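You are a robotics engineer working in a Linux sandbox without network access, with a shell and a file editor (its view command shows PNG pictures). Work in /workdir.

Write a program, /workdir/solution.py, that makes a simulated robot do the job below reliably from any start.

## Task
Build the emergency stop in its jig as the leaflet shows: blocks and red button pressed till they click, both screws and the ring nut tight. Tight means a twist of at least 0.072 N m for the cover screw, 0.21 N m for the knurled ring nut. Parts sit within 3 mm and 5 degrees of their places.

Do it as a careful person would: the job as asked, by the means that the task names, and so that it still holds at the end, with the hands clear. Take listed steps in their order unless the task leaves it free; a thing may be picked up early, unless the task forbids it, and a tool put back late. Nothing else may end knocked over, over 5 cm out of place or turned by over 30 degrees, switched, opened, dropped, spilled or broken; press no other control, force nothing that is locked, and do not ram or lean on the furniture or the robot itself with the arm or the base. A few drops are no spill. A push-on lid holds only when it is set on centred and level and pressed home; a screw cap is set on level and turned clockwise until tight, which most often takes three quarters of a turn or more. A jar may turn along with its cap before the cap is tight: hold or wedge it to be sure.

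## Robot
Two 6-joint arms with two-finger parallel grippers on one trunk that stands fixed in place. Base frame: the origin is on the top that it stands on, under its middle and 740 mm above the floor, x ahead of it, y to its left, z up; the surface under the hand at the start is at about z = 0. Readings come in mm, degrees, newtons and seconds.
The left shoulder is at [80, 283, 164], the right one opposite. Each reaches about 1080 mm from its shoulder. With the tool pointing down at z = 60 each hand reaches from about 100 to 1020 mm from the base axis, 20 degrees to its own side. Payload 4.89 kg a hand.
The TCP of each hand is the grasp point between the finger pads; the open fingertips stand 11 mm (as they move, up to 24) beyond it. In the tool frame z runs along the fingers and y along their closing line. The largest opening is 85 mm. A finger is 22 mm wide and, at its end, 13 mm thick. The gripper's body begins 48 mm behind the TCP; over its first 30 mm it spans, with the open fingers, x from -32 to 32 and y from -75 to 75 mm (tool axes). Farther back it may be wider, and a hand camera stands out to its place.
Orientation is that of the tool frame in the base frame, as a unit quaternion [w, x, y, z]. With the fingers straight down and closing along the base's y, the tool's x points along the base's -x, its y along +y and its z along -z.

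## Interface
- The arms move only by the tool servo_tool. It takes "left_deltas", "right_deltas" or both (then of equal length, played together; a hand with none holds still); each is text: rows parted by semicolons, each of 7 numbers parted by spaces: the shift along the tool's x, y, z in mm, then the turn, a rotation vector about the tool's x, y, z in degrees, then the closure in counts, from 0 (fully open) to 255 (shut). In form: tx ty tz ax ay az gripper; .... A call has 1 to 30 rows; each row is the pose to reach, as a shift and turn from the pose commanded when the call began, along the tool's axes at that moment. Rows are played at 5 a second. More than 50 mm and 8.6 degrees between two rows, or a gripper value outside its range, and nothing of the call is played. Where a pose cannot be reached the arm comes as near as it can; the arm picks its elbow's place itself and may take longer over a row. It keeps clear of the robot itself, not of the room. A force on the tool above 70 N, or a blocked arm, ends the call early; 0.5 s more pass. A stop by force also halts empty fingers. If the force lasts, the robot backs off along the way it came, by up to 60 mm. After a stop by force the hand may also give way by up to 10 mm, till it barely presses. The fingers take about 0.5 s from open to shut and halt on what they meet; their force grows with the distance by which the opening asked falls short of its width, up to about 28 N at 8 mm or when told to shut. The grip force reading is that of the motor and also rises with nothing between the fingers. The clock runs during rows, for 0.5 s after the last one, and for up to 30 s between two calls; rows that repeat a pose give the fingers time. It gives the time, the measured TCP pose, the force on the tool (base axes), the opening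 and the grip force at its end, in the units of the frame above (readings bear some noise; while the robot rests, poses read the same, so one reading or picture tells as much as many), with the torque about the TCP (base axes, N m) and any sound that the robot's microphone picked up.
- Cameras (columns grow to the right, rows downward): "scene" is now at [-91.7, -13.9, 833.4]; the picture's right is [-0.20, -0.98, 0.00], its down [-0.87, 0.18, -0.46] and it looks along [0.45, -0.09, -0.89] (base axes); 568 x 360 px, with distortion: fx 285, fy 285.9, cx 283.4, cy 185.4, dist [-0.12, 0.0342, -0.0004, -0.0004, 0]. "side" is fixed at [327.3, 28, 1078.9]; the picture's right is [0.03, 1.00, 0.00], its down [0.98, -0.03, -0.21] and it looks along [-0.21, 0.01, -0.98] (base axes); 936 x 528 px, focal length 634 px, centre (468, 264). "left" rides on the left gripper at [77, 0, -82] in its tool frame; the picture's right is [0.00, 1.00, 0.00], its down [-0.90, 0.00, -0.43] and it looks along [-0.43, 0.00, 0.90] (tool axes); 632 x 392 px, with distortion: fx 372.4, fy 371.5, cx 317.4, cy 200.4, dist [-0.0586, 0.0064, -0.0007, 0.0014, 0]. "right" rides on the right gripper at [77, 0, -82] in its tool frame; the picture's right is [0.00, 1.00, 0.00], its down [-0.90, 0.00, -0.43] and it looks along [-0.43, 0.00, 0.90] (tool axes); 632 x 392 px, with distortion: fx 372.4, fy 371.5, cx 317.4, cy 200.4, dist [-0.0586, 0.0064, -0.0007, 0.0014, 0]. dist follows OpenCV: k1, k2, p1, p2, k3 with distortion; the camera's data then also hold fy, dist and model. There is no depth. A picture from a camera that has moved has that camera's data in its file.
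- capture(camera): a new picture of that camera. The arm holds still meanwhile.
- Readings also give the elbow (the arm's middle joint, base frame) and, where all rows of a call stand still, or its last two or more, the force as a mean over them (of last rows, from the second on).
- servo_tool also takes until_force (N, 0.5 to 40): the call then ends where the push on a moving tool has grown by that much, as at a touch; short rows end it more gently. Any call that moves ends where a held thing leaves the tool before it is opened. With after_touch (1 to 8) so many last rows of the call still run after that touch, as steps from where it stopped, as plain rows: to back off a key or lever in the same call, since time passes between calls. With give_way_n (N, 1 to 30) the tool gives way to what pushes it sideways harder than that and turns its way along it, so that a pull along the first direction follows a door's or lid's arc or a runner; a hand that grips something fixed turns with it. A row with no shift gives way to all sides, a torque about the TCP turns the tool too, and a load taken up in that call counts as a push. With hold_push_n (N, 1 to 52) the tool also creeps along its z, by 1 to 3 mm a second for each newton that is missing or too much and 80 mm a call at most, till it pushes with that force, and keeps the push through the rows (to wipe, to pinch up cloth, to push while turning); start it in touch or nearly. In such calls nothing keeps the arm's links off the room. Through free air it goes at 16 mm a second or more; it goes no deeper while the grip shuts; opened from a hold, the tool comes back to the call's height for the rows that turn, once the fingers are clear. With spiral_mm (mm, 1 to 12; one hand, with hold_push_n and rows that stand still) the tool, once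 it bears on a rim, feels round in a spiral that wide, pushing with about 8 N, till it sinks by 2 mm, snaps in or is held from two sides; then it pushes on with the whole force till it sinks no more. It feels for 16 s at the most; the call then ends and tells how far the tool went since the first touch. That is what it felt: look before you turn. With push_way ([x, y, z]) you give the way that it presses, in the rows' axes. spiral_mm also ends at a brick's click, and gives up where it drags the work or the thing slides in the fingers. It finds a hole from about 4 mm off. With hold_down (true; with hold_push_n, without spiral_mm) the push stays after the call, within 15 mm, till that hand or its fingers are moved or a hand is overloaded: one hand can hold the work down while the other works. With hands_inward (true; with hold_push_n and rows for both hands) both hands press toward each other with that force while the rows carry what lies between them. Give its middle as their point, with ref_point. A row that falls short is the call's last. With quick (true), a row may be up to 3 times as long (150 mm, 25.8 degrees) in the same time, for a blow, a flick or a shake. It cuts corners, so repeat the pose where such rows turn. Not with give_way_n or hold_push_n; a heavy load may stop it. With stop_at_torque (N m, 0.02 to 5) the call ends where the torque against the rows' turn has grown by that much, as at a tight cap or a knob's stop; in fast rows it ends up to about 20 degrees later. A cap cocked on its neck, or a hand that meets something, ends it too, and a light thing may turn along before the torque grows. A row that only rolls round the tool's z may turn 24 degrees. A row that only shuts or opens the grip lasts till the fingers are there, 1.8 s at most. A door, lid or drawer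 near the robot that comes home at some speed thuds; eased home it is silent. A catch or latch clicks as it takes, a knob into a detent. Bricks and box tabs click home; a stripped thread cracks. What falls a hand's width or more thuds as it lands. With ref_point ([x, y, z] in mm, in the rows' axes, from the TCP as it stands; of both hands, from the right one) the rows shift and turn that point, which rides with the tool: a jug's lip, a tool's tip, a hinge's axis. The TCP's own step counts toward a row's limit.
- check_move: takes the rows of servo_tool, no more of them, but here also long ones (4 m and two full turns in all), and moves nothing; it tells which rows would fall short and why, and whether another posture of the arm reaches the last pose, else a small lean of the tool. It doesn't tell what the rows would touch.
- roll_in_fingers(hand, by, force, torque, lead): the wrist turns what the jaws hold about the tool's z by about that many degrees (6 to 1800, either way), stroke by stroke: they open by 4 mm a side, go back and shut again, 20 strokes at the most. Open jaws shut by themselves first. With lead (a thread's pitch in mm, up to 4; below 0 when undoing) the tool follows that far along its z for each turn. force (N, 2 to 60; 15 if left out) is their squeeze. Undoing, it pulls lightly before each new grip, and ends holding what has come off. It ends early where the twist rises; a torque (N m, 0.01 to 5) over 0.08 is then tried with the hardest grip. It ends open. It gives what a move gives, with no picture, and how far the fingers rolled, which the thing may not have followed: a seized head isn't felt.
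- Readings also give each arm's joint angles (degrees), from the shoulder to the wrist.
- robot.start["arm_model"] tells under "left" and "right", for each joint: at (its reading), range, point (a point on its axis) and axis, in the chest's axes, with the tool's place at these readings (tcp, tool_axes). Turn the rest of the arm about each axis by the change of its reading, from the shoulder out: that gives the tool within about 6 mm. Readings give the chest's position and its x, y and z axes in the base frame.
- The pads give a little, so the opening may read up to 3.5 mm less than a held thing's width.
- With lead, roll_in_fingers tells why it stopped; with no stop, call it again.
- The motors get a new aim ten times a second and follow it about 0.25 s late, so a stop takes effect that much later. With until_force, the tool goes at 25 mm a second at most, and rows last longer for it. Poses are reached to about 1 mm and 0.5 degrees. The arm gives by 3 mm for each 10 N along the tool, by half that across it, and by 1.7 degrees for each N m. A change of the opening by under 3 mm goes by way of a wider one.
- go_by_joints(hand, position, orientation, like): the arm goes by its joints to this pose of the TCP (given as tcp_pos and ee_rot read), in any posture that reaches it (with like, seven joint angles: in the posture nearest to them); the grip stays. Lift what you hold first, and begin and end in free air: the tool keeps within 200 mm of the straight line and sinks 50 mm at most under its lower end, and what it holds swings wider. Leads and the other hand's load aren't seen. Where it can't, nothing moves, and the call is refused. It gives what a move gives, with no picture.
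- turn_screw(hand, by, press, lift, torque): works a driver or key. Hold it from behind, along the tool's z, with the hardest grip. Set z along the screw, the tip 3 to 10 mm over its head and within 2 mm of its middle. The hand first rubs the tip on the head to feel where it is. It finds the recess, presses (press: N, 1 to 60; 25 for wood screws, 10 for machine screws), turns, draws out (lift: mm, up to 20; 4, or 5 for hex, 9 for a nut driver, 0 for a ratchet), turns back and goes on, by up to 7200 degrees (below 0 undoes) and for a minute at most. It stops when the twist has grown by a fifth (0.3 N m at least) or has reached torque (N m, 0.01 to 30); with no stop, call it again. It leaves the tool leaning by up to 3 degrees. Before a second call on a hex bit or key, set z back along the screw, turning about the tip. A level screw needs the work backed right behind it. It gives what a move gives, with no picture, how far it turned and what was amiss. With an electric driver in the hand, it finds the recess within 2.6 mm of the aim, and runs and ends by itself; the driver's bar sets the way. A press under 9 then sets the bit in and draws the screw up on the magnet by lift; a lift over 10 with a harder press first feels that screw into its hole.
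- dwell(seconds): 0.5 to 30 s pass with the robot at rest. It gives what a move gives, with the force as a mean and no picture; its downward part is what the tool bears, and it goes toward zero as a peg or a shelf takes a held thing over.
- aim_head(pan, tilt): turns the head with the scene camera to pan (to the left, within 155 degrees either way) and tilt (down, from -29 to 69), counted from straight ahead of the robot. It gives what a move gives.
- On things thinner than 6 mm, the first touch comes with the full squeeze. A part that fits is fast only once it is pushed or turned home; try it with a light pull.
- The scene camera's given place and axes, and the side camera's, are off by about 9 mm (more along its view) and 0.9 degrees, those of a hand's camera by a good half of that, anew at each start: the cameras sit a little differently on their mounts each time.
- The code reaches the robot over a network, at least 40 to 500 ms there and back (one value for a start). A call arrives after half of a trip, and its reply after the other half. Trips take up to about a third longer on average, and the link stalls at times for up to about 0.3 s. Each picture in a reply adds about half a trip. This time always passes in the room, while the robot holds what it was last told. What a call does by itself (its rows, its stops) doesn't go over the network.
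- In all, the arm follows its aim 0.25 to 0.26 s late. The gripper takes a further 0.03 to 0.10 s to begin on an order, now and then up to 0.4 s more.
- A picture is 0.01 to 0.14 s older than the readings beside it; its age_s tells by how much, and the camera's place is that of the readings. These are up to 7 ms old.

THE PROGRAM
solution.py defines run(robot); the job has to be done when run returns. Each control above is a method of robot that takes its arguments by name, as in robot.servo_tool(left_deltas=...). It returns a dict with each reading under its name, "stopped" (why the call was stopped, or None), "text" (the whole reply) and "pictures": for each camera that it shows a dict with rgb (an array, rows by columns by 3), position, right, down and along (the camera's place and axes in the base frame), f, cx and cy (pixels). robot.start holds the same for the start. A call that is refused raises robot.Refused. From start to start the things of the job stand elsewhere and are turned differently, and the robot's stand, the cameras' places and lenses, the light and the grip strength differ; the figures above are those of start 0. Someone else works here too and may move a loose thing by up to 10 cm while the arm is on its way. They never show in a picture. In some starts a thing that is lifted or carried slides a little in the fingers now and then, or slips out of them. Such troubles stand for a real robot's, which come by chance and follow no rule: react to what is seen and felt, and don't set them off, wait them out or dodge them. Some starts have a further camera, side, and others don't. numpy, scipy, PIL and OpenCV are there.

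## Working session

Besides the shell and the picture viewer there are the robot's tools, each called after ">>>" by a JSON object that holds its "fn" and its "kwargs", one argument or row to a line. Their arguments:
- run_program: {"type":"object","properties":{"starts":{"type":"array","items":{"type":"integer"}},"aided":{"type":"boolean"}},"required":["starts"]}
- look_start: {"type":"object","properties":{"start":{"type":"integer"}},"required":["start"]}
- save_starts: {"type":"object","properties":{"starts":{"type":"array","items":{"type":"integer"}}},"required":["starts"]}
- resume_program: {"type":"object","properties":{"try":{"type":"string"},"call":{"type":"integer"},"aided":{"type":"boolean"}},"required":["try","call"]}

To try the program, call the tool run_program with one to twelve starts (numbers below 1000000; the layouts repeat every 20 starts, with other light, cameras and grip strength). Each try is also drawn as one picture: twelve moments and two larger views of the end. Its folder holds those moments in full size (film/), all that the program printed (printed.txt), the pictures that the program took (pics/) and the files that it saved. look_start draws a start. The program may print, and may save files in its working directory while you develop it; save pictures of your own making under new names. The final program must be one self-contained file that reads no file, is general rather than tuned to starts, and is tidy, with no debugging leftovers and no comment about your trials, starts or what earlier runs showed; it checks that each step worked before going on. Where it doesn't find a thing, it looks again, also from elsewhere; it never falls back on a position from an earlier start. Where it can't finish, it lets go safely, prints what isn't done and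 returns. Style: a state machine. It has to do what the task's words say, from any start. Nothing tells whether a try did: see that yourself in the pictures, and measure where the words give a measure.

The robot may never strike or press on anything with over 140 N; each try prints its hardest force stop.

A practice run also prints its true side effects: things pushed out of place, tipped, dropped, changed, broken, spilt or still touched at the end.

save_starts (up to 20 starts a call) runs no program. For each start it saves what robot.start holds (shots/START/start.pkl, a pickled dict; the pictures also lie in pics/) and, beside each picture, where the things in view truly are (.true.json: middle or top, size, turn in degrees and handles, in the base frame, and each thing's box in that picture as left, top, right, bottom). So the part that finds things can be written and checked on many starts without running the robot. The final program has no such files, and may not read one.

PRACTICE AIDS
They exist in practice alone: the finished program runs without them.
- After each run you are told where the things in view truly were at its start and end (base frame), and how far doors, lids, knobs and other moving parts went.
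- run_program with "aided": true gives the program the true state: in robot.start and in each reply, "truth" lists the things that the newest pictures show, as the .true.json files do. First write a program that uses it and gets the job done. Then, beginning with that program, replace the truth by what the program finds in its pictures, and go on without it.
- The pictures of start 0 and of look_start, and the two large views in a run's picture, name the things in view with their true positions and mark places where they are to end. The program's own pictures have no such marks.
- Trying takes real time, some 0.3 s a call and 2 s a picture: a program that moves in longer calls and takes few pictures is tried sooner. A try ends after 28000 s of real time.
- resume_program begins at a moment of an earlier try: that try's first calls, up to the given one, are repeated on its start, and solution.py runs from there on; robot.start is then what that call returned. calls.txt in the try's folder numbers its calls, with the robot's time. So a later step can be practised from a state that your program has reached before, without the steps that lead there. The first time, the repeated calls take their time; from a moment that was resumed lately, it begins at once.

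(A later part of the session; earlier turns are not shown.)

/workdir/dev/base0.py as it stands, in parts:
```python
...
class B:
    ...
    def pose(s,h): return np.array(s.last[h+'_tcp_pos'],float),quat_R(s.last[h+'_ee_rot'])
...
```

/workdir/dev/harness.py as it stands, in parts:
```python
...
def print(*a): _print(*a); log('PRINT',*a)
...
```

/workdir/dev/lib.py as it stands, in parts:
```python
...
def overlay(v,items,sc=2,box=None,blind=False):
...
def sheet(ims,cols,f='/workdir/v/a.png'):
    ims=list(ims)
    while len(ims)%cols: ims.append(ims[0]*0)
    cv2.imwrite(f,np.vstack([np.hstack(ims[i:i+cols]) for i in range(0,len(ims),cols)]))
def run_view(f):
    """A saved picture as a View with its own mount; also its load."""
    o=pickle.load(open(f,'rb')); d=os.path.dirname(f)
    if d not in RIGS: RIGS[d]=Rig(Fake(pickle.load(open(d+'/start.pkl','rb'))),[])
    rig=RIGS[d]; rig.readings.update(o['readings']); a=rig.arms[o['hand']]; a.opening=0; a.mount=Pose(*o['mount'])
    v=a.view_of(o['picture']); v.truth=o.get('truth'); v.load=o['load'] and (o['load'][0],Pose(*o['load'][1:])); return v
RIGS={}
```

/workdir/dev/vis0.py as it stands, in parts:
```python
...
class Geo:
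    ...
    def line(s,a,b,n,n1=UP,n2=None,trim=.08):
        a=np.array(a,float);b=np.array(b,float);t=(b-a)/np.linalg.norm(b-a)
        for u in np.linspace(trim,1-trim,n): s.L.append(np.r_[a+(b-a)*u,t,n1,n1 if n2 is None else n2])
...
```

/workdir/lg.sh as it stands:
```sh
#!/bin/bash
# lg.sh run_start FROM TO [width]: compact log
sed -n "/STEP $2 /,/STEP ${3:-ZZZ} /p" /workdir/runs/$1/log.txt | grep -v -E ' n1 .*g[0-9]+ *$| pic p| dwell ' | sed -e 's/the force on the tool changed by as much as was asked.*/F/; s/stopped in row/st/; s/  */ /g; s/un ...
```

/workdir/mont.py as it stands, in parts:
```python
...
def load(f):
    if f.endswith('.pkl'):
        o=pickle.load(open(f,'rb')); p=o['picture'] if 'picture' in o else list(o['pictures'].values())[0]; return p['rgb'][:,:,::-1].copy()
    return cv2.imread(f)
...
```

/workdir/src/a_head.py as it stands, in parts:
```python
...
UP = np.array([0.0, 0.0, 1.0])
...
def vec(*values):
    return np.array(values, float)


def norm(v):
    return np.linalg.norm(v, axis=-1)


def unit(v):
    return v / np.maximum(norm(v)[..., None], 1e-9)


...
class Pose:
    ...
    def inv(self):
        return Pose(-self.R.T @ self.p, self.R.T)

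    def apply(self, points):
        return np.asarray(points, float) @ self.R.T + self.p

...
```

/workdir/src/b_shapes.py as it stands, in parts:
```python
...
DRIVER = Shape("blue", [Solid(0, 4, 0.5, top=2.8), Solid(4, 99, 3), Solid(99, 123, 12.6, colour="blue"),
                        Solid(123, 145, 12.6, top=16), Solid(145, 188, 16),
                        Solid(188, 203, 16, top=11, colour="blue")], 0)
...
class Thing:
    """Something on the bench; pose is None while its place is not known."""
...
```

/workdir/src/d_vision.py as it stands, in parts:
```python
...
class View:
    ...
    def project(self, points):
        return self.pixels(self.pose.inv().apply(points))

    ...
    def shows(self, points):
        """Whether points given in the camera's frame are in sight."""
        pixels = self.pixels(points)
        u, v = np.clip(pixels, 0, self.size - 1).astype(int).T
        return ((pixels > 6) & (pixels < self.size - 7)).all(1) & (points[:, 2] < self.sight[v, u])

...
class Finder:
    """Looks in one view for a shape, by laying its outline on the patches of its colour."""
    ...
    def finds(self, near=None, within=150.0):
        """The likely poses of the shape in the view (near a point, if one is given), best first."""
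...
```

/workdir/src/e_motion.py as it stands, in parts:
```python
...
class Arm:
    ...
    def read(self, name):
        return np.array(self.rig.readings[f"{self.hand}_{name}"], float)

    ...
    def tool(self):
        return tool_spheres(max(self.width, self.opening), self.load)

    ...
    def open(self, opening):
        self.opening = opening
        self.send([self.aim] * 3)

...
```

```bash
cd /workdir && ./lg.sh 036_start6 TIGHTEN_FIRST_SCREW ZZZ 150 | grep -v -E "^ twist|^ case| n30 " | head -110
```

```text
STEP TIGHTEN_FIRST_SCREW call 236 t817 real 703
 grip screwdriver left y69 l0 w33 o51 c26 end [238.4 121.8 238.8] y-120 l42
 #237 t824 l n21 [221.2 -87. 117. ] y-16 l0.1 F[ 0.4 -0.8 0.2] w50.6 g0 
 #238 t827 l n13 [ 266.5 -184. 102.8] y69 l0.3 F[-0.6 -0.1 -0.2] w50.6 g0 
 confirm screwdriver [ 253. -222.1 14.1] y69.2 t88 TRUE [ 253. -224. 15.] y-110.0 t0 err [ 0. 1.9 -0.9]
 #240 t833 l n19 [ 267.2 -186.4 26.4] y69 l0.1 F[ 0. 0.8 -0.1] w50.6 g0 {'uf': 4} 
 #241 t835 l n3 [ 267.2 -186.4 26.1] y69 l0.1 F[-0.1 0. 0.3] w32.7 g31 
 #242 t837 l n5 [ 267.2 -186.1 70.9] y69 l0.1 F[-0.2 -0.4 -0.2] w0.2 g25 st 5 (left hand): the held thing left the tool; the commanded pose is now the
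PRINT Trouble with tightening the first screw: the screwdriver has left the left hand
STEP TIGHTEN_FIRST_SCREW call 242 t837 real 714
 #243 t839 l n4 [ 265.4 -194.7 113.9] y60 l0.2 F[-0.1 0.2 -0.3] w85.4 g0 
 finds screwdriver [(0.8, 0.48), (0.81, 0.46)]
 spot screwdriver (array([ 251.2, -219.9, 14.1]), 70, 88)
 grip screwdriver left y70 l0 w33 o51 c22 end [281.6 -58.2 238.8] y-60 l42
 #245 t843 l n4 [ 263.5 -183.7 102. ] y70 l0.2 F[-0.5 0.5 0.6] w51.3 g0 
 confirm screwdriver [ 251.7 -219.7 14.1] y70.6 t88 TRUE [ 250. -222. 15.] y-111.0 t22 err [ 1.7 2.3 -0.9]
 #247 t849 l n19 [ 263.8 -183.5 26.7] y70 l0.2 F[-0.1 0.4 0.3] w51.3 g0 {'uf': 4} 
 #248 t850 l n3 [ 263.8 -183.5 26.6] y70 l0.3 F[ 0.2 0.5 -0.2] w32.8 g31 
 #249 t852 l n5 [ 264.7 -183.1 70.7] y70 l0.3 F[-0.8 0.2 -0.1] w32.8 g30 
 #250 t858 l n24 [282.2 -58.5 238.5] y-60 l42.3 F[-0.6 -0.2 -0.8] w32.8 g30 
 held screwdriver d[-0.3 -0. 1.7] rot[ 0.1 -1.8 -0.4] a0.40 at[139.1 -0.7 21.8] tilt 43.4 TRUE [271. -39. 202.] y120.0 t46 err [ 2. -3.6 0.4]
 #252 t864 r n20 [ 331.7 -140. 320.7] y120 l43.3 F[-0.2 -0.2 0.4] w51.7 g0 
 #253 t869 r n22 [301.2 -90.1 261.2] y120 l43.2 F[-0.3 -0.1 -0.7] w51.7 g0 {'uf': 4} 
 #254 t871 r n3 [301. -90.3 261.6] y120 l43.5 F[ 0. -0.1 0.8] w33.2 g31 
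 #255 t872 l n3 [282.1 -58.5 238.4] y-60 l42.2 F[-0.3 -0.6 1.3] w55.1 g0 
 #256 t874 l n4 [254.7 -8.6 300.5] y-60 l42.4 F[-0.1 -0.3 -0.6] w55.1 g0 
 held screwdriver d[ 2.3 0.1 -1.4] rot[-0.1 0.2 -0. ] a0.38 at[ 2.9 0.2 180.8] tilt 43.3 TRUE [272. -39. 201.] y119.0 t47 err [ 2. -5.7 0.9]
 #258 t879 l n11 [357.6 169. 431.3] y-33 l0.3 F[-0.1 0.3 -0.1] w55.1 g0 
 #259 t883 r n14 [130.2 2.8 271. ] y170 l1.3 F[ 0. -0.2 -1.1] w33.2 g31 
 held screwdriver d[ 0.6 0.1 -0.7] rot[0.1 0.2 0. ] a0.45 at[ 3.8 0.1 180.1] tilt 1.0 TRUE [127. 4. 187.] y157.0 t86 err [ 4.7 -1.3 5.4]
 #267 t893 r n14 [128.7 0.3 252. ] y170 l1.0 F[-0.6 0.2 0. ] w33.2 g31 {'uf': 3} st 8 (right hand): F
 #274 t907 r n2 [129. 0.3 251.4] y112 l1.1 F[-0.2 0.4 7.4] w33.2 g30 {hp: 9} 
 #280 t914 r n2 [129.4 0.5 251.2] y108 l1.1 F[-0.4 -0.4 10. ] w33.2 g31 {hp: 9} 
 #286 t921 r n2 [129. 0. 251.1] y104 l1.3 F[-0.7 -1.1 10.3] w33.2 g31 {hp: 9} 
 #292 t929 r n2 [129.3 -0.3 251.1] y100 l1.4 F[-1.2 -1.3 9.6] w33.2 g30 {hp: 9} 
 #298 t936 r n4 [128.8 -0.6 265.7] y100 l1.4 F[ 1.6 0.8 -4.1] w33.2 g31 
STEP TIGHTEN_SECOND_SCREW call 298 t936 real 805
 #299 t940 r n12 [129.8 99.7 269.2] y154 l0.8 F[ 0.1 0.4 -0.7] w33.2 g31 
 held screwdriver d[-0.4 0.2 -1.5] rot[-0.2 -0.9 -0. ] a0.44 at[ 1.7 0.5 178.5] tilt 1.4 TRUE [127. 102. 185.] y144.0 t86 err [ 4.4 -3. 7.1]
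 #307 t949 r n14 [129.4 99.4 262. ] y155 l0.9 F[-0.6 -0.2 1.2] w33.2 g30 {'uf': 3} st 2 (right hand): F
 #320 t987 r n9 [129.4 99.7 261.8] y17 l1.2 F[0.5 0.5 6.6] w32.7 g30 {hp: 9, sat: 0.07} 
 #326 t994 r n1 [130.1 99.3 261.8] y15 l1.0 F[-0.6 1. 8.4] w32.7 g30 {hp: 9, sat: 0.07} 
 #332 t1001 r n4 [128.7 99.8 278.7] y15 l0.9 F[0.4 1.4 0. ] w32.7 g30 
 #333 t1005 r n18 [130.9 98.2 266.1] y155 l0.5 F[ 0.4 -0.2 -0.1] w32.7 g30 
 held screwdriver d[ 0.3 0.1 -0.6] rot[-0.1 0.1 -0. ] a0.47 at[ 2.2 0.7 177.9] tilt 1.0 TRUE [129. 100. 182.] y148.0 t86 err [ 4. -3.1 7.7]
 #336 t1008 r n14 [130.3 99.1 261.9] y155 l0.4 F[0.3 0.3 0.7] w32.7 g30 {'uf': 3} st 2 (right hand): F
 #349 t1046 r n10 [130.9 99. 261.9] y15 l0.6 F[-0.3 -0.6 6.9] w32.7 g30 {hp: 9, sat: 0.07} 
 #355 t1053 r n4 [130. 99.7 278.9] y15 l0.6 F[ 1.3 0.7 -0.9] w32.7 g30 
 #356 t1058 r n18 [129.1 99.3 264.9] y155 l0.8 F[ 0.5 0. -0.8] w32.7 g30 
 held screwdriver d[ 0.5 -0.2 0.1] rot[-0. -0.1 -0. ] a0.47 at[ 2.5 0.6 178. ] tilt 1.5 TRUE [127. 101. 181.] y149.0 t87 err [ 4.3 -2.9 7.3]
 #359 t1061 r n14 [129.3 98.8 262. ] y155 l0.8 F[ 0.7 -0.9 1.2] w32.7 g29 {'uf': 3} st 2 (right hand): F
 #372 t1098 r n9 [129.4 98.8 261.9] y17 l1.2 F[1. 0. 6.6] w32.7 g30 {hp: 9, sat: 0.07} 
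 #378 t1106 r n4 [129.5 98.1 277.9] y17 l1.1 F[-0.3 0.1 -0.6] w32.7 g30 
 #379 t1110 r n18 [130.4 99. 265.9] y155 l0.8 F[-0.6 -0.6 -0.2] w32.7 g30 
 held screwdriver d[ 0.4 -0.2 -0.3] rot[-0. -0.1 -0.1] a0.51 at[ 2.6 0.4 177.7] tilt 1.6 TRUE [129. 100. 182.] y151.0 t87 err [ 3.9 -2.6 7.6]
 #382 t1114 r n14 [130.6 99.3 261.8] y155 l0.7 F[-0.3 -0.5 1. ] w32.7 g30 {'uf': 3} st 2 (right hand): F
 #395 t1151 r n10 [130.9 100.1 261.8] y15 l1.1 F[-0.2 -1.5 7.3] w32.7 g30 {hp: 9, sat: 0.07} 
 #401 t1159 r n4 [132. 99.6 278.4] y15 l1.0 F[ 0.1 1. -0.7] w32.7 g30 
 #402 t1163 r n18 [129.9 100. 264.9] y155 l0.9 F[ 0. 0.2 -0.4] w32.7 g29 
 held screwdriver d[ 0.5 -0.2 0. ] rot[ 0.1 0.4 -0. ] a0.47 at[ 3.9 -0. 177.8] tilt 1.3 TRUE [128. 101. 181.] y146.0 t87 err [ 4.9 -2.5 7.6]
 #405 t1167 r n14 [128.8 98.8 261.8] y155 l1.6 F[0.8 0.6 0.8] w32.7 g29 {'uf': 3} st 3 (right hand): F
 #418 t1205 r n10 [130.2 98.7 261.8] y15 l1.4 F[0.7 1.1 9.4] w32.7 g29 {hp: 9, sat: 0.07} 
 #424 t1213 r n4 [129.7 97.9 277.7] y15 l1.4 F[-0.8 -0.5 -0.4] w32.7 g29 
 #425 t1217 r n18 [128.5 99.3 265.5] y155 l1.3 F[-0.2 0. -1.9] w31.7 g27 
 held screwdriver d[0.7 0.3 0.9] rot[-0.4 0. -0. ] a0.43 at[ 4.7 0.9 178.6] tilt 1.7 TRUE [126. 100. 178.] y158.0 t87 err [ 5.6 -2.4 10.2]
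 #428 t1221 r n14 [130.2 98.8 265.4] y155 l1.7 F[ 0.3 -1.3 0.3] w31.7 g27 {'uf': 3} st 3 (right hand): F
 #441 t1256 r n9 [130.9 99.1 265.2] y17 l1.8 F[ 0.4 -0.4 7.4] w31.7 g28 {hp: 9, sat: 0.07} 
 #447 t1263 r n4 [129.7 98.8 281. ] y17 l1.8 F[-0.6 -0.4 -0.8] w31.7 g27 
 #448 t1268 r n18 [130.7 98. 266.6] y155 l1.7 F[-0.1 0.1 -0.6] w31.7 g27 
 held screwdriver d[-0.2 0.2 1.1] rot[-0.1 0.1 0. ] a0.46 at[ 4.6 1.4 179.8] tilt 2.0 TRUE [128. 99. 180.] y158.0 t87 err [ 5.1 -2.4 8.2]
 #451 t1271 r n14 [129.9 99.5 265.1] y155 l1.3 F[-0.9 0. 0.8] w31.7 g27 {'uf': 3} st 2 (right hand): F
 #464 t1308 r n10 [130.3 100.3 264.8] y15 l1.7 F[ 0.5 -0.7 9.9] w31.7 g27 {hp: 9, sat: 0.07} 
 #470 t1315 r n4 [129.9 99.4 281.4] y15 l1.7 F[-0.1 -0.8 -0.5] w31.7 g27 
 #471 t1319 r n18 [129.7 100.4 266.5] y155 l1.2 F[-0.4 0.4 -1.9] w31.7 g27 
 held screwdriver d[0.1 0.1 0.3] rot[-0. 0.3 0. ] a0.48 at[ 5.2 1.5 180. ] tilt 1.3 TRUE [128. 101. 181.] y157.0 t87 err [ 4.8 -2.3 6.9]
 #474 t1322 r n14 [129.5 98.2 265.1] y155 l1.6 F[0.3 0.2 0.4] w31.7 g28 {'uf': 3} st 2 (right hand): F
 #487 t1359 r n10 [130.1 97.9 265.1] y15 l1.5 F[ 0.4 -0.1 8.6] w31.7 g28 {hp: 9, sat: 0.07} 
 #493 t1367 r n4 [130.1 97.5 281.4] y15 l1.2 F[ 0.3 -0.3 -0.2] w31.7 g28 
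 #494 t1371 r n18 [129. 98.7 266.9] y155 l1.4 F[-0.2 -0.1 0.2] w31.7 g28 
 held screwdriver d[-0.1 -0.1 0.2] rot[-0. -0. -0.] a0.48 at[ 5.1 1.4 180.2] tilt 1.4 TRUE [127. 100. 180.] y153.0 t87 err [ 4.9 -2.6 8.1]
 #497 t1374 r n14 [130.6 99.6 264.9] y155 l1.4 F[-0.2 0.2 1.5] w31.7 g27 {'uf': 3} st 2 (right hand): F
 #510 t1412 r n10 [130.5 99.9 264.9] y15 l1.7 F[0.2 0.2 6.7] w31.7 g27 {hp: 9, sat: 0.07} 
 #516 t1420 r n4 [130.6 99.8 281.4] y15 l1.7 F[ 0.1 -0.3 -0.5] w31.7 g27 
 #517 t1424 r n18 [130.5 99.7 267.7] y155 l1.8 F[ 0.1 0.3 -1. ] w31.7 g27 
 held screwdriver d[0.1 0.1 0. ] rot[-0. 0.2 0. ] a0.49 at[ 5.6 1.5 180.2] tilt 1.5 TRUE [128. 101. 181.] y149.0 t87 err [ 5.1 -2.3 7.8]
 #520 t1428 r n14 [129.5 100.2 265. ] y155 l1.8 F[-0.2 0.6 0.9] w31.7 g27 {'uf': 3} st 3 (right hand): F
 #533 t1464 r n10 [130.1 100.4 264.8] y15 l1.8 F[-0.3 0.2 7.6] w31.7 g27 {hp: 9, sat: 0.07} 
 #539 t1472 r n4 [129.1 99.9 281.6] y15 l1.8 F[ 1.2 -0.3 -0.3] w31.7 g27 
 #540 t1476 r n18 [129.4 99. 267.4] y155 l2.1 F[ 0.1 -0.4 0.1] w31.7 g28 
PRINT Trouble with tightening the second screw: the driver gets no hold in the screw
 #541 t1478 l n6 [427. 285.6 430.8] y-13 l0.2 F[-0.5 0.1 -0.7] w51.1 g0 
 #542 t1483 r n16 [379.3 94.5 342.5] y90 l45.0 F[-0.4 0.6 -0.6] w0.0 g24 heard: thud | st 16 (right hand): the held thing left the tool; the commanded
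PRINT Trouble with emptying the right hand: the screwdriver has left the right hand
STEP TIGHTEN_SECOND_SCREW call 542 t1483 real 1328
 #543 t1487 r n12 [374.1 95.4 115.1] y60 l0.3 F[-0.6 -0.5 0. ] w84.6 g0 
 finds screwdriver [(0.78, 0.48)]
 spot screwdriver (array([370.4, 170.5, 14.1]), -85, 88)
 grip screwdriver None
 grip screwdriver None
PRINT Trouble with tightening the second screw: no hand can bring the screwdriver to its place
STEP TIGHTEN_SECOND_SCREW call 544 t1487 real 1333
 #545 t1491 r n3 [373.5 95.1 115. ] y60 l0.3 F[0.2 0.5 0.5] w84.6 g0 
 finds screwdriver []
 spot screwdriver False
 #547 t1496 r n14 [378.6 89.2 114.6] y150 l0.2 F[ 0.6 0.2 -0.3] w84.6 g0 
 finds screwdriver []
 spot screwdriver False
 #549 t1500 r n5 [407.9 72.6 199.6] y150 l0.2 F[ 0.1 0.7 -0.7] w84.6 g0 
 finds screwdriver []
 spot screwdriver False
```

```bash
cd /workdir && export OMP_NUM_THREADS=1 OPENBLAS_NUM_THREADS=1 && grep -n -E "pic p|STEP TIGHTEN|STEP RETURN" runs/036_start2/log.txt | sed -n '/TIGHTEN_FIRST/,$p' | head -12; cat > dev/t_d2.py <<'EOF'
exec(open('/workdir/dev/lib.py').read())
for d in ('036_start6',):
    for f in sorted(glob.glob(f'/workdir/runs/{d}/p*.pkl'))[28:48]:
        o=pickle.load(open(f,'rb'))
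        print(f[-8:],o['load'] and o['load'][0],[(t['name'][:8],t['centre'],t['tilt']) for t in o['truth'] if 'screw' in t['name'] or 'case' in t['name']])
EOF
python3 dev/t_d2.py;  ./lg.sh 036_start6 SECOND_SCREW RUN_SECOND_SCREW 170 | head -32
```

```text
285:STEP TIGHTEN_FIRST_SCREW call 214 t756 real 665
288:  #216 pic p032 left
298:  #225 pic p033 left
310:  #236 pic p034 right
315:  #244 pic p035 right
329:STEP TIGHTEN_SECOND_SCREW call 271 t841 real 735
332:  #278 pic p036 right
346:STEP RETURN_DRIVER call 305 t886 real 775
348:  #307 pic p037 right
357:  #314 pic p038 right
364:STEP RETURN_DRIVER call 318 t914 real 799
367:  #321 pic p039 right
p029.pkl first screw [('cover sc', [129.0, 4.0, 99.0], 0), ('switch c', [130.0, 49.0, 20.0], 0), ('cross sc', [253.0, -224.0, 15.0], 0)]
p030.pkl None [('cover sc', [130.0, 1.0, 46.0], 0), ('cover sc', [90.0, -190.0, 27.0], 0), ('cross sc', [253.0, -224.0, 15.0], 0), ('switch c', [130.0, 49.0, 20.0], 0)]
p031.pkl second screw [('cover sc', [130.0, 1.0, 46.0], 0), ('cover sc', [129.0, 100.0, 101.0], 2), ('switch c', [130.0, 49.0, 20.0], 0), ('cross sc', [253.0, -224.0, 15.0], 0)]
p032.pkl None [('cover sc', [130.0, 1.0, 46.0], 0), ('cross sc', [253.0, -224.0, 15.0], 0), ('switch c', [130.0, 49.0, 20.0], 0)]
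p033.pkl None [('cover sc', [130.0, 1.0, 46.0], 0), ('cross sc', [250.0, -222.0, 15.0], 22), ('switch c', [130.0, 49.0, 20.0], 0)]
p034.pkl None [('cover sc', [130.0, 1.0, 46.0], 0), ('cross sc', [250.0, -222.0, 15.0], 22), ('switch c', [130.0, 49.0, 20.0], 0)]
p035.pkl screwdriver [('cover sc', [130.0, 1.0, 46.0], 0), ('cross sc', [271.0, -39.0, 202.0], 46), ('switch c', [130.0, 49.0, 20.0], 0)]
p036.pkl screwdriver [('cover sc', [130.0, 1.0, 46.0], 0), ('cover sc', [130.0, 99.0, 46.0], 0), ('cross sc', [272.0, -39.0, 201.0], 47), ('switch c', [130.0, 49.0, 20.0], 0)]
p037.pkl screwdriver [('cover sc', [130.0, 1.0, 46.0], 0), ('cover sc', [130.0, 99.0, 46.0], 0), ('cross sc', [127.0, 4.0, 187.0], 86), ('switch c', [130.0, 49.0, 20.0], 0)]
p038.pkl screwdriver [('cover sc', [130.0, 59.0, 58.0], 0), ('cover sc', [79.0, 142.0, 58.0], 0), ('cross sc', [127.0, 102.0, 185.0], 86), ('switch c', [106.0, 99.0, 32.0], 0)]
p039.pkl screwdriver [('cover sc', [130.0, 58.0, 58.0], 0), ('cover sc', [81.0, 144.0, 58.0], 0), ('cross sc', [129.0, 100.0, 182.0], 86), ('switch c', [106.0, 100.0, 32.0], 0)]
p040.pkl screwdriver [('cover sc', [129.0, 58.0, 58.0], 0), ('cover sc', [82.0, 145.0, 58.0], 0), ('cross sc', [127.0, 101.0, 181.0], 87), ('switch c', [106.0, 100.0, 32.0], 0)]
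p041.pkl screwdriver [('cover sc', [128.0, 58.0, 58.0], 0), ('cover sc', [83.0, 146.0, 58.0], 0), ('cross sc', [129.0, 100.0, 182.0], 87), ('switch c', [106.0, 101.0, 32.0], 0)]
p042.pkl screwdriver [('cover sc', [127.0, 58.0, 58.0], 0), ('cover sc', [84.0, 147.0, 58.0], 0), ('cross sc', [128.0, 101.0, 181.0], 87), ('switch c', [106.0, 101.0, 32.0], 0)]
p043.pkl screwdriver [('cover sc', [126.0, 58.0, 58.0], 0), ('cover sc', [85.0, 148.0, 58.0], 0), ('cross sc', [126.0, 100.0, 178.0], 87), ('switch c', [106.0, 102.0, 32.0], 0)]
p044.pkl screwdriver [('cover sc', [125.0, 59.0, 58.0], 0), ('cover sc', [86.0, 149.0, 58.0], 0), ('cross sc', [128.0, 99.0, 180.0], 87), ('switch c', [106.0, 102.0, 32.0], 0)]
p045.pkl screwdriver [('cover sc', [125.0, 59.0, 58.0], 0), ('cover sc', [87.0, 150.0, 58.0], 0), ('cross sc', [128.0, 101.0, 181.0], 87), ('switch c', [106.0, 103.0, 32.0], 0)]
p046.pkl screwdriver [('cover sc', [124.0, 59.0, 58.0], 0), ('cover sc', [87.0, 150.0, 58.0], 0), ('cross sc', [127.0, 100.0, 180.0], 87), ('switch c', [106.0, 103.0, 32.0], 0)]
p047.pkl screwdriver [('cover sc', [123.0, 60.0, 58.0], 0), ('cover sc', [88.0, 151.0, 58.0], 0), ('cross sc', [128.0, 101.0, 181.0], 87), ('switch c', [106.0, 104.0, 32.0], 0)]
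p048.pkl None [('cross sc', [373.0, 171.0, 8.0], 173), ('switch c', [106.0, 104.0, 32.0], 0)]
STEP SECOND_SCREW call 165 t500 real 484
 grip second screw left y150 l0 w9 o27 c37 end [130. 99.1 90. ] y180 l0
 #166 t508 r n11 [ -84. -170.4 432.1] y150 l0.2 F[-0.8 -0.8 0.5] w18.7 g0 
 #167 t513 l n21 [176.1 -1.3 364.5] y-77 l0.4 F[ 0.6 0.2 -0.6] w27.2 g0 
 #168 t518 l n19 [ 91.4 -192. 136.6] y150 l0.3 F[-0.1 -0.2 0.9] w27.2 g0 
 confirm second screw [ 90.6 -190.3 27. ] y89.9 t0 TRUE [ 90. -190. 27.] y90.0 t0 err [ 0.6 -0.3 0. ]
 #170 t524 l n20 [ 89.6 -190.3 61.3] y150 l0.3 F[ 0. -0.6 0.6] w27.2 g0 {'uf': 4} 
 #172 t526 l n3 [ 90. -190.3 60.2] y150 l0.3 F[ 0.3 0.4 -0.1] w8.7 g31 
 #173 t528 l n5 [ 89.2 -191.2 104.6] y150 l0.2 F[ 0.2 0.2 -0.6] w8.7 g31 
 #174 t532 l n14 [129. 99.5 132.4] y180 l0.1 F[-1.1 -0.2 -0.8] w8.7 g31 
 held second screw d[-2.4 -0.3 2.4] rot[ 0.9 -3.3 0. ] a0.86 at[-3.1 -0.6 57.4] tilt 3.4 TRUE [129. 100. 101.] y112.0 t2 err [-1.8 -0.3 -4. ]
 case [-0.2, -0.41, 0.0] -0.77
 #177 t535 l n3 [129.9 98.3 124.3] y179 l3.8 F[0.5 0.8 0.7] w8.7 g31 {'uf': 3.0} 
 #180 t539 l n25 [130. 98.5 117.3] y179 l3.6 F[-0.4 -1.2 1. ] w8.7 g31 {'uf': 3} st 7 (left hand): F
 #181 t540 l n21 [129.8 99.2 117.2] y179 l3.4 F[0. 0.1 0.4] w8.7 g31 {'uf': 6} st 3 (left hand): F
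 TAP second screw False from [-0.1 0.1 42.9] to [ 0.1 -0.2 35.7] tool[0.1 0.2 0. ]
 #182 t541 l n2 [130. 99.4 123.8] y179 l3.6 F[-0.1 -0.3 -0.3] w8.7 g31 
 #184 t544 l n25 [129.9 99.3 117.2] y179 l3.4 F[0.1 0.6 0.4] w8.7 g30 {'uf': 3} st 7 (left hand): F
 #185 t546 l n21 [130. 99.3 117.2] y179 l3.4 F[-0.3 -0.3 0.9] w8.7 g31 {'uf': 6} st 3 (left hand): F
 TAP second screw False from [ 0.1 -0.2 43.4] to [ 0.3 -0.1 35.7] tool[0.3 0.1 0. ]
 #186 t547 l n2 [129.9 99.3 123.9] y179 l3.4 F[-0.5 -0.5 0.2] w8.7 g30 
 #188 t550 l n25 [130.7 97.6 117.2] y179 l3.4 F[-0.2 -0.1 0.8] w8.7 g31 {'uf': 3} st 7 (left hand): F
 #189 t551 l n21 [130. 98.2 117.1] y179 l3.4 F[ 0.1 0.1 -0.3] w8.7 g30 {'uf': 6} st 3 (left hand): F
 TAP second screw False from [ 0.6 -1.5 42.6] to [ 0.3 -1.1 35.6] tool[0.3 1.1 0. ]
 #190 t552 l n2 [130.7 97.4 125.5] y179 l3.4 F[-0.4 -0.3 0.9] w8.7 g31 
 #192 t555 l n25 [130.5 99.8 117. ] y179 l3.4 F[-0.3 -0.7 0.6] w8.7 g31 {'uf': 3} st 7 (left hand): F
 #193 t556 l n21 [130.6 99.7 117. ] y179 l3.4 F[-0.5 0.5 -0.4] w8.7 g31 {'uf': 6} st 3 (left hand): F
 TAP second screw False from [ 1.6 0.9 42.8] to [ 0.9 0.3 35.5] tool[ 0.9 -0.3 0. ]
 #194 t558 l n2 [130.8 100. 124.4] y179 l3.4 F[-0.4 0.4 -0.8] w8.7 g30 
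 #196 t565 l n25 [129.8 98.8 88.7] y179 l3.4 F[ 0.6 -0.7 0.3] w8.7 g31 {'uf': 3} st 25 (left hand): F
 TAP second screw True from [-0.8 -0.6 42.6] to [ 0.1 -0.6 7.2] tool[0.1 0.6 0. ]
 #197 t566 l n3 [128.8 98.5 88.9] y179 l3.4 F[-0.9 0.2 -0.4] w17.8 g0 
```

```bash
cd /workdir && export OMP_NUM_THREADS=1 OPENBLAS_NUM_THREADS=1 && cat > dev/t_d2.py <<'EOF'
exec(open('/workdir/dev/lib.py').read())
ims=[]
v=run_view('/workdir/runs/036_start2/p032.pkl')
th=Thing('d',DRIVER); rig=RIGS['/workdir/runs/036_start2']
f=Finder(v,DRIVER,[]).finds(vec(57,198,15))[0]; print(f.pose.p,f.agreement)
ims.append(overlay(v,[(DRIVER,f.pose)],sc=2))
v=run_view('/workdir/runs/036_start6/p032.pkl')
f=Finder(v,DRIVER,[]).finds(vec(253,-224,15))[0]; print(f.pose.p,f.agreement)
ims.append(overlay(v,[(DRIVER,f.pose)],sc=2))
ims=[i[:,430:830] for i in ims]
for n in ('036_start2/p033','036_start2/p034'):
    v=run_view(f'/workdir/runs/{n}.pkl'); ims.append(overlay(v,[(DRIVER,v.tool@v.load[1])],sc=2)[:,430:830])
sheet(ims,4)
EOF
python3 dev/t_d2.py
```

```text
[ 77.42 294.54   9.66] 0.39258599281311035
[ 216.99 -316.85    9.66] 0.5086435675621033
```

View /workdir/v/a.png

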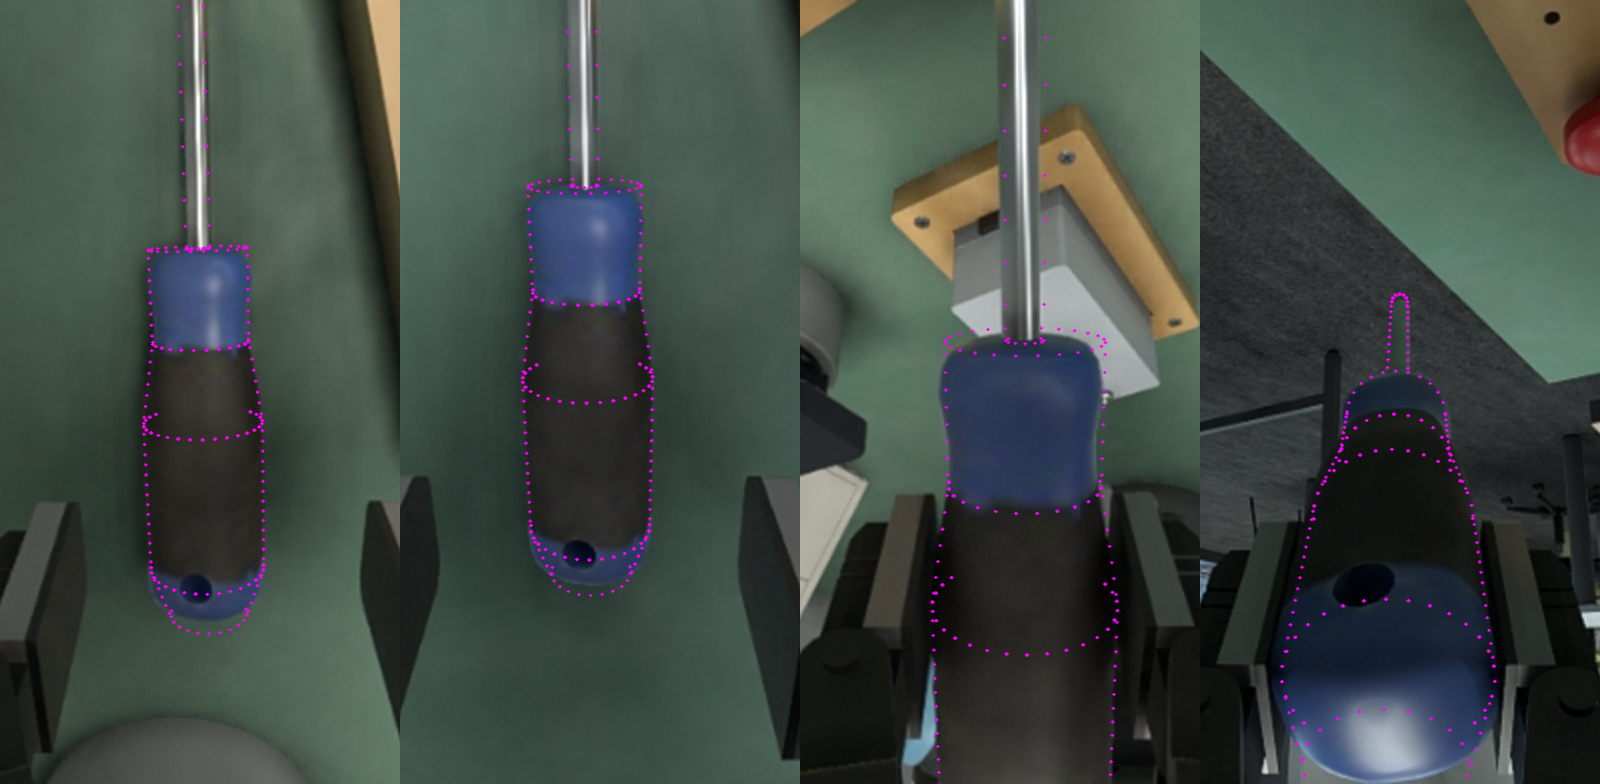

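```bash
cd /workdir && export OMP_NUM_THREADS=1 OPENBLAS_NUM_THREADS=1 && cat > dev/t_d2.py <<'EOF'
exec(open('/workdir/dev/lib.py').read())
ims=[]; C=[]
for d in ('036_start6','036_start2','036_start0','036_start1','036_start4'):
  for f in sorted(glob.glob(f'/workdir/runs/{d}/p*.pkl'))[14:]:
    o=pickle.load(open(f,'rb')); t=[t for t in o['truth'] if 'driver' in t['name'] and t['centre'][2]<17 and t['tilt']==0]
    if not t: continue
    t=t[0]; v=run_view(f); c=np.array(t['centre']); ax=unit((np.array(t['handles'][0])-c)*(1-UP))
    P=v.pose.inv().apply([c-106*ax,c+106*ax])
    if v.shows(P).all(): C.append((norm(v.pose.p-c)+2*abs((v.pose.p-c)@ax),f,v,c,ax,t))
C.sort(key=lambda c:c[0])
for _,f,v,c,ax,t in C[:4]:
    print(f,t,v.pose.p-c)
    side=unit(np.cross(ax,v.pose.p-c)); S=7
    a,b=np.meshgrid(np.arange(-110,110,1/S),np.arange(-22,22,1/S))
    uv=v.project((c+a.reshape(-1,1)*ax+b.reshape(-1,1)*side)).reshape(*a.shape,2).astype(np.float32)
    im=np.clip(cv2.remap(v.rgb,uv,None,cv2.INTER_CUBIC)*1.5,0,255)[:,:,::-1].astype(np.uint8).copy()
    for z in range(0,211,10): cv2.line(im,((z+8)*S,0),((z+8)*S,22),(0,255,255),1); cv2.putText(im,str(z),((z+8)*S+2,14),0,0.45,(0,255,255))
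    for r in (-15,-10,10,15):
        for z in range(100,211,5): cv2.circle(im,((z+8)*S,(22+r)*S),1,(255,0,255),-1)
    ims.append(im)
sheet(ims[:3],1)
EOF
python3 dev/t_d2.py
```

```text
/workdir/runs/036_start4/p050.pkl {'name': 'cross screwdriver', 'centre': [290.0, -151.0, 15.0], 'size': [204.0, 34.0, 31.0], 'yaw': -95.0, 'tilt': 0, 'foot_top_z': [0.0, 31.0], 'handles': [[295.0, -94.0, 15.0]]} [106.52 -35.3  244.25]
/workdir/runs/036_start4/p159.pkl {'name': 'cross screwdriver', 'centre': [290.0, -151.0, 15.0], 'size': [204.0, 34.0, 31.0], 'yaw': -95.0, 'tilt': 0, 'foot_top_z': [0.0, 31.0], 'handles': [[295.0, -94.0, 15.0]]} [105.71 -35.8  245.24]
/workdir/runs/036_start0/p066.pkl {'name': 'cross screwdriver', 'centre': [295.0, -153.0, 15.0], 'size': [204.0, 34.0, 31.0], 'yaw': -75.0, 'tilt': 0, 'foot_top_z': [0.0, 31.0], 'handles': [[280.0, -99.0, 15.0]]} [101.25 -34.03 242.31]
/workdir/runs/036_start2/p015.pkl {'name': 'cross screwdriver', 'centre': [57.0, 198.0, 15.0], 'size': [204.0, 34.0, 31.0], 'yaw': 78.0, 'tilt': 0, 'foot_top_z': [0.0, 31.0], 'handles': [[45.0, 143.0, 15.0]]} [182.6   41.96 194.54]
```

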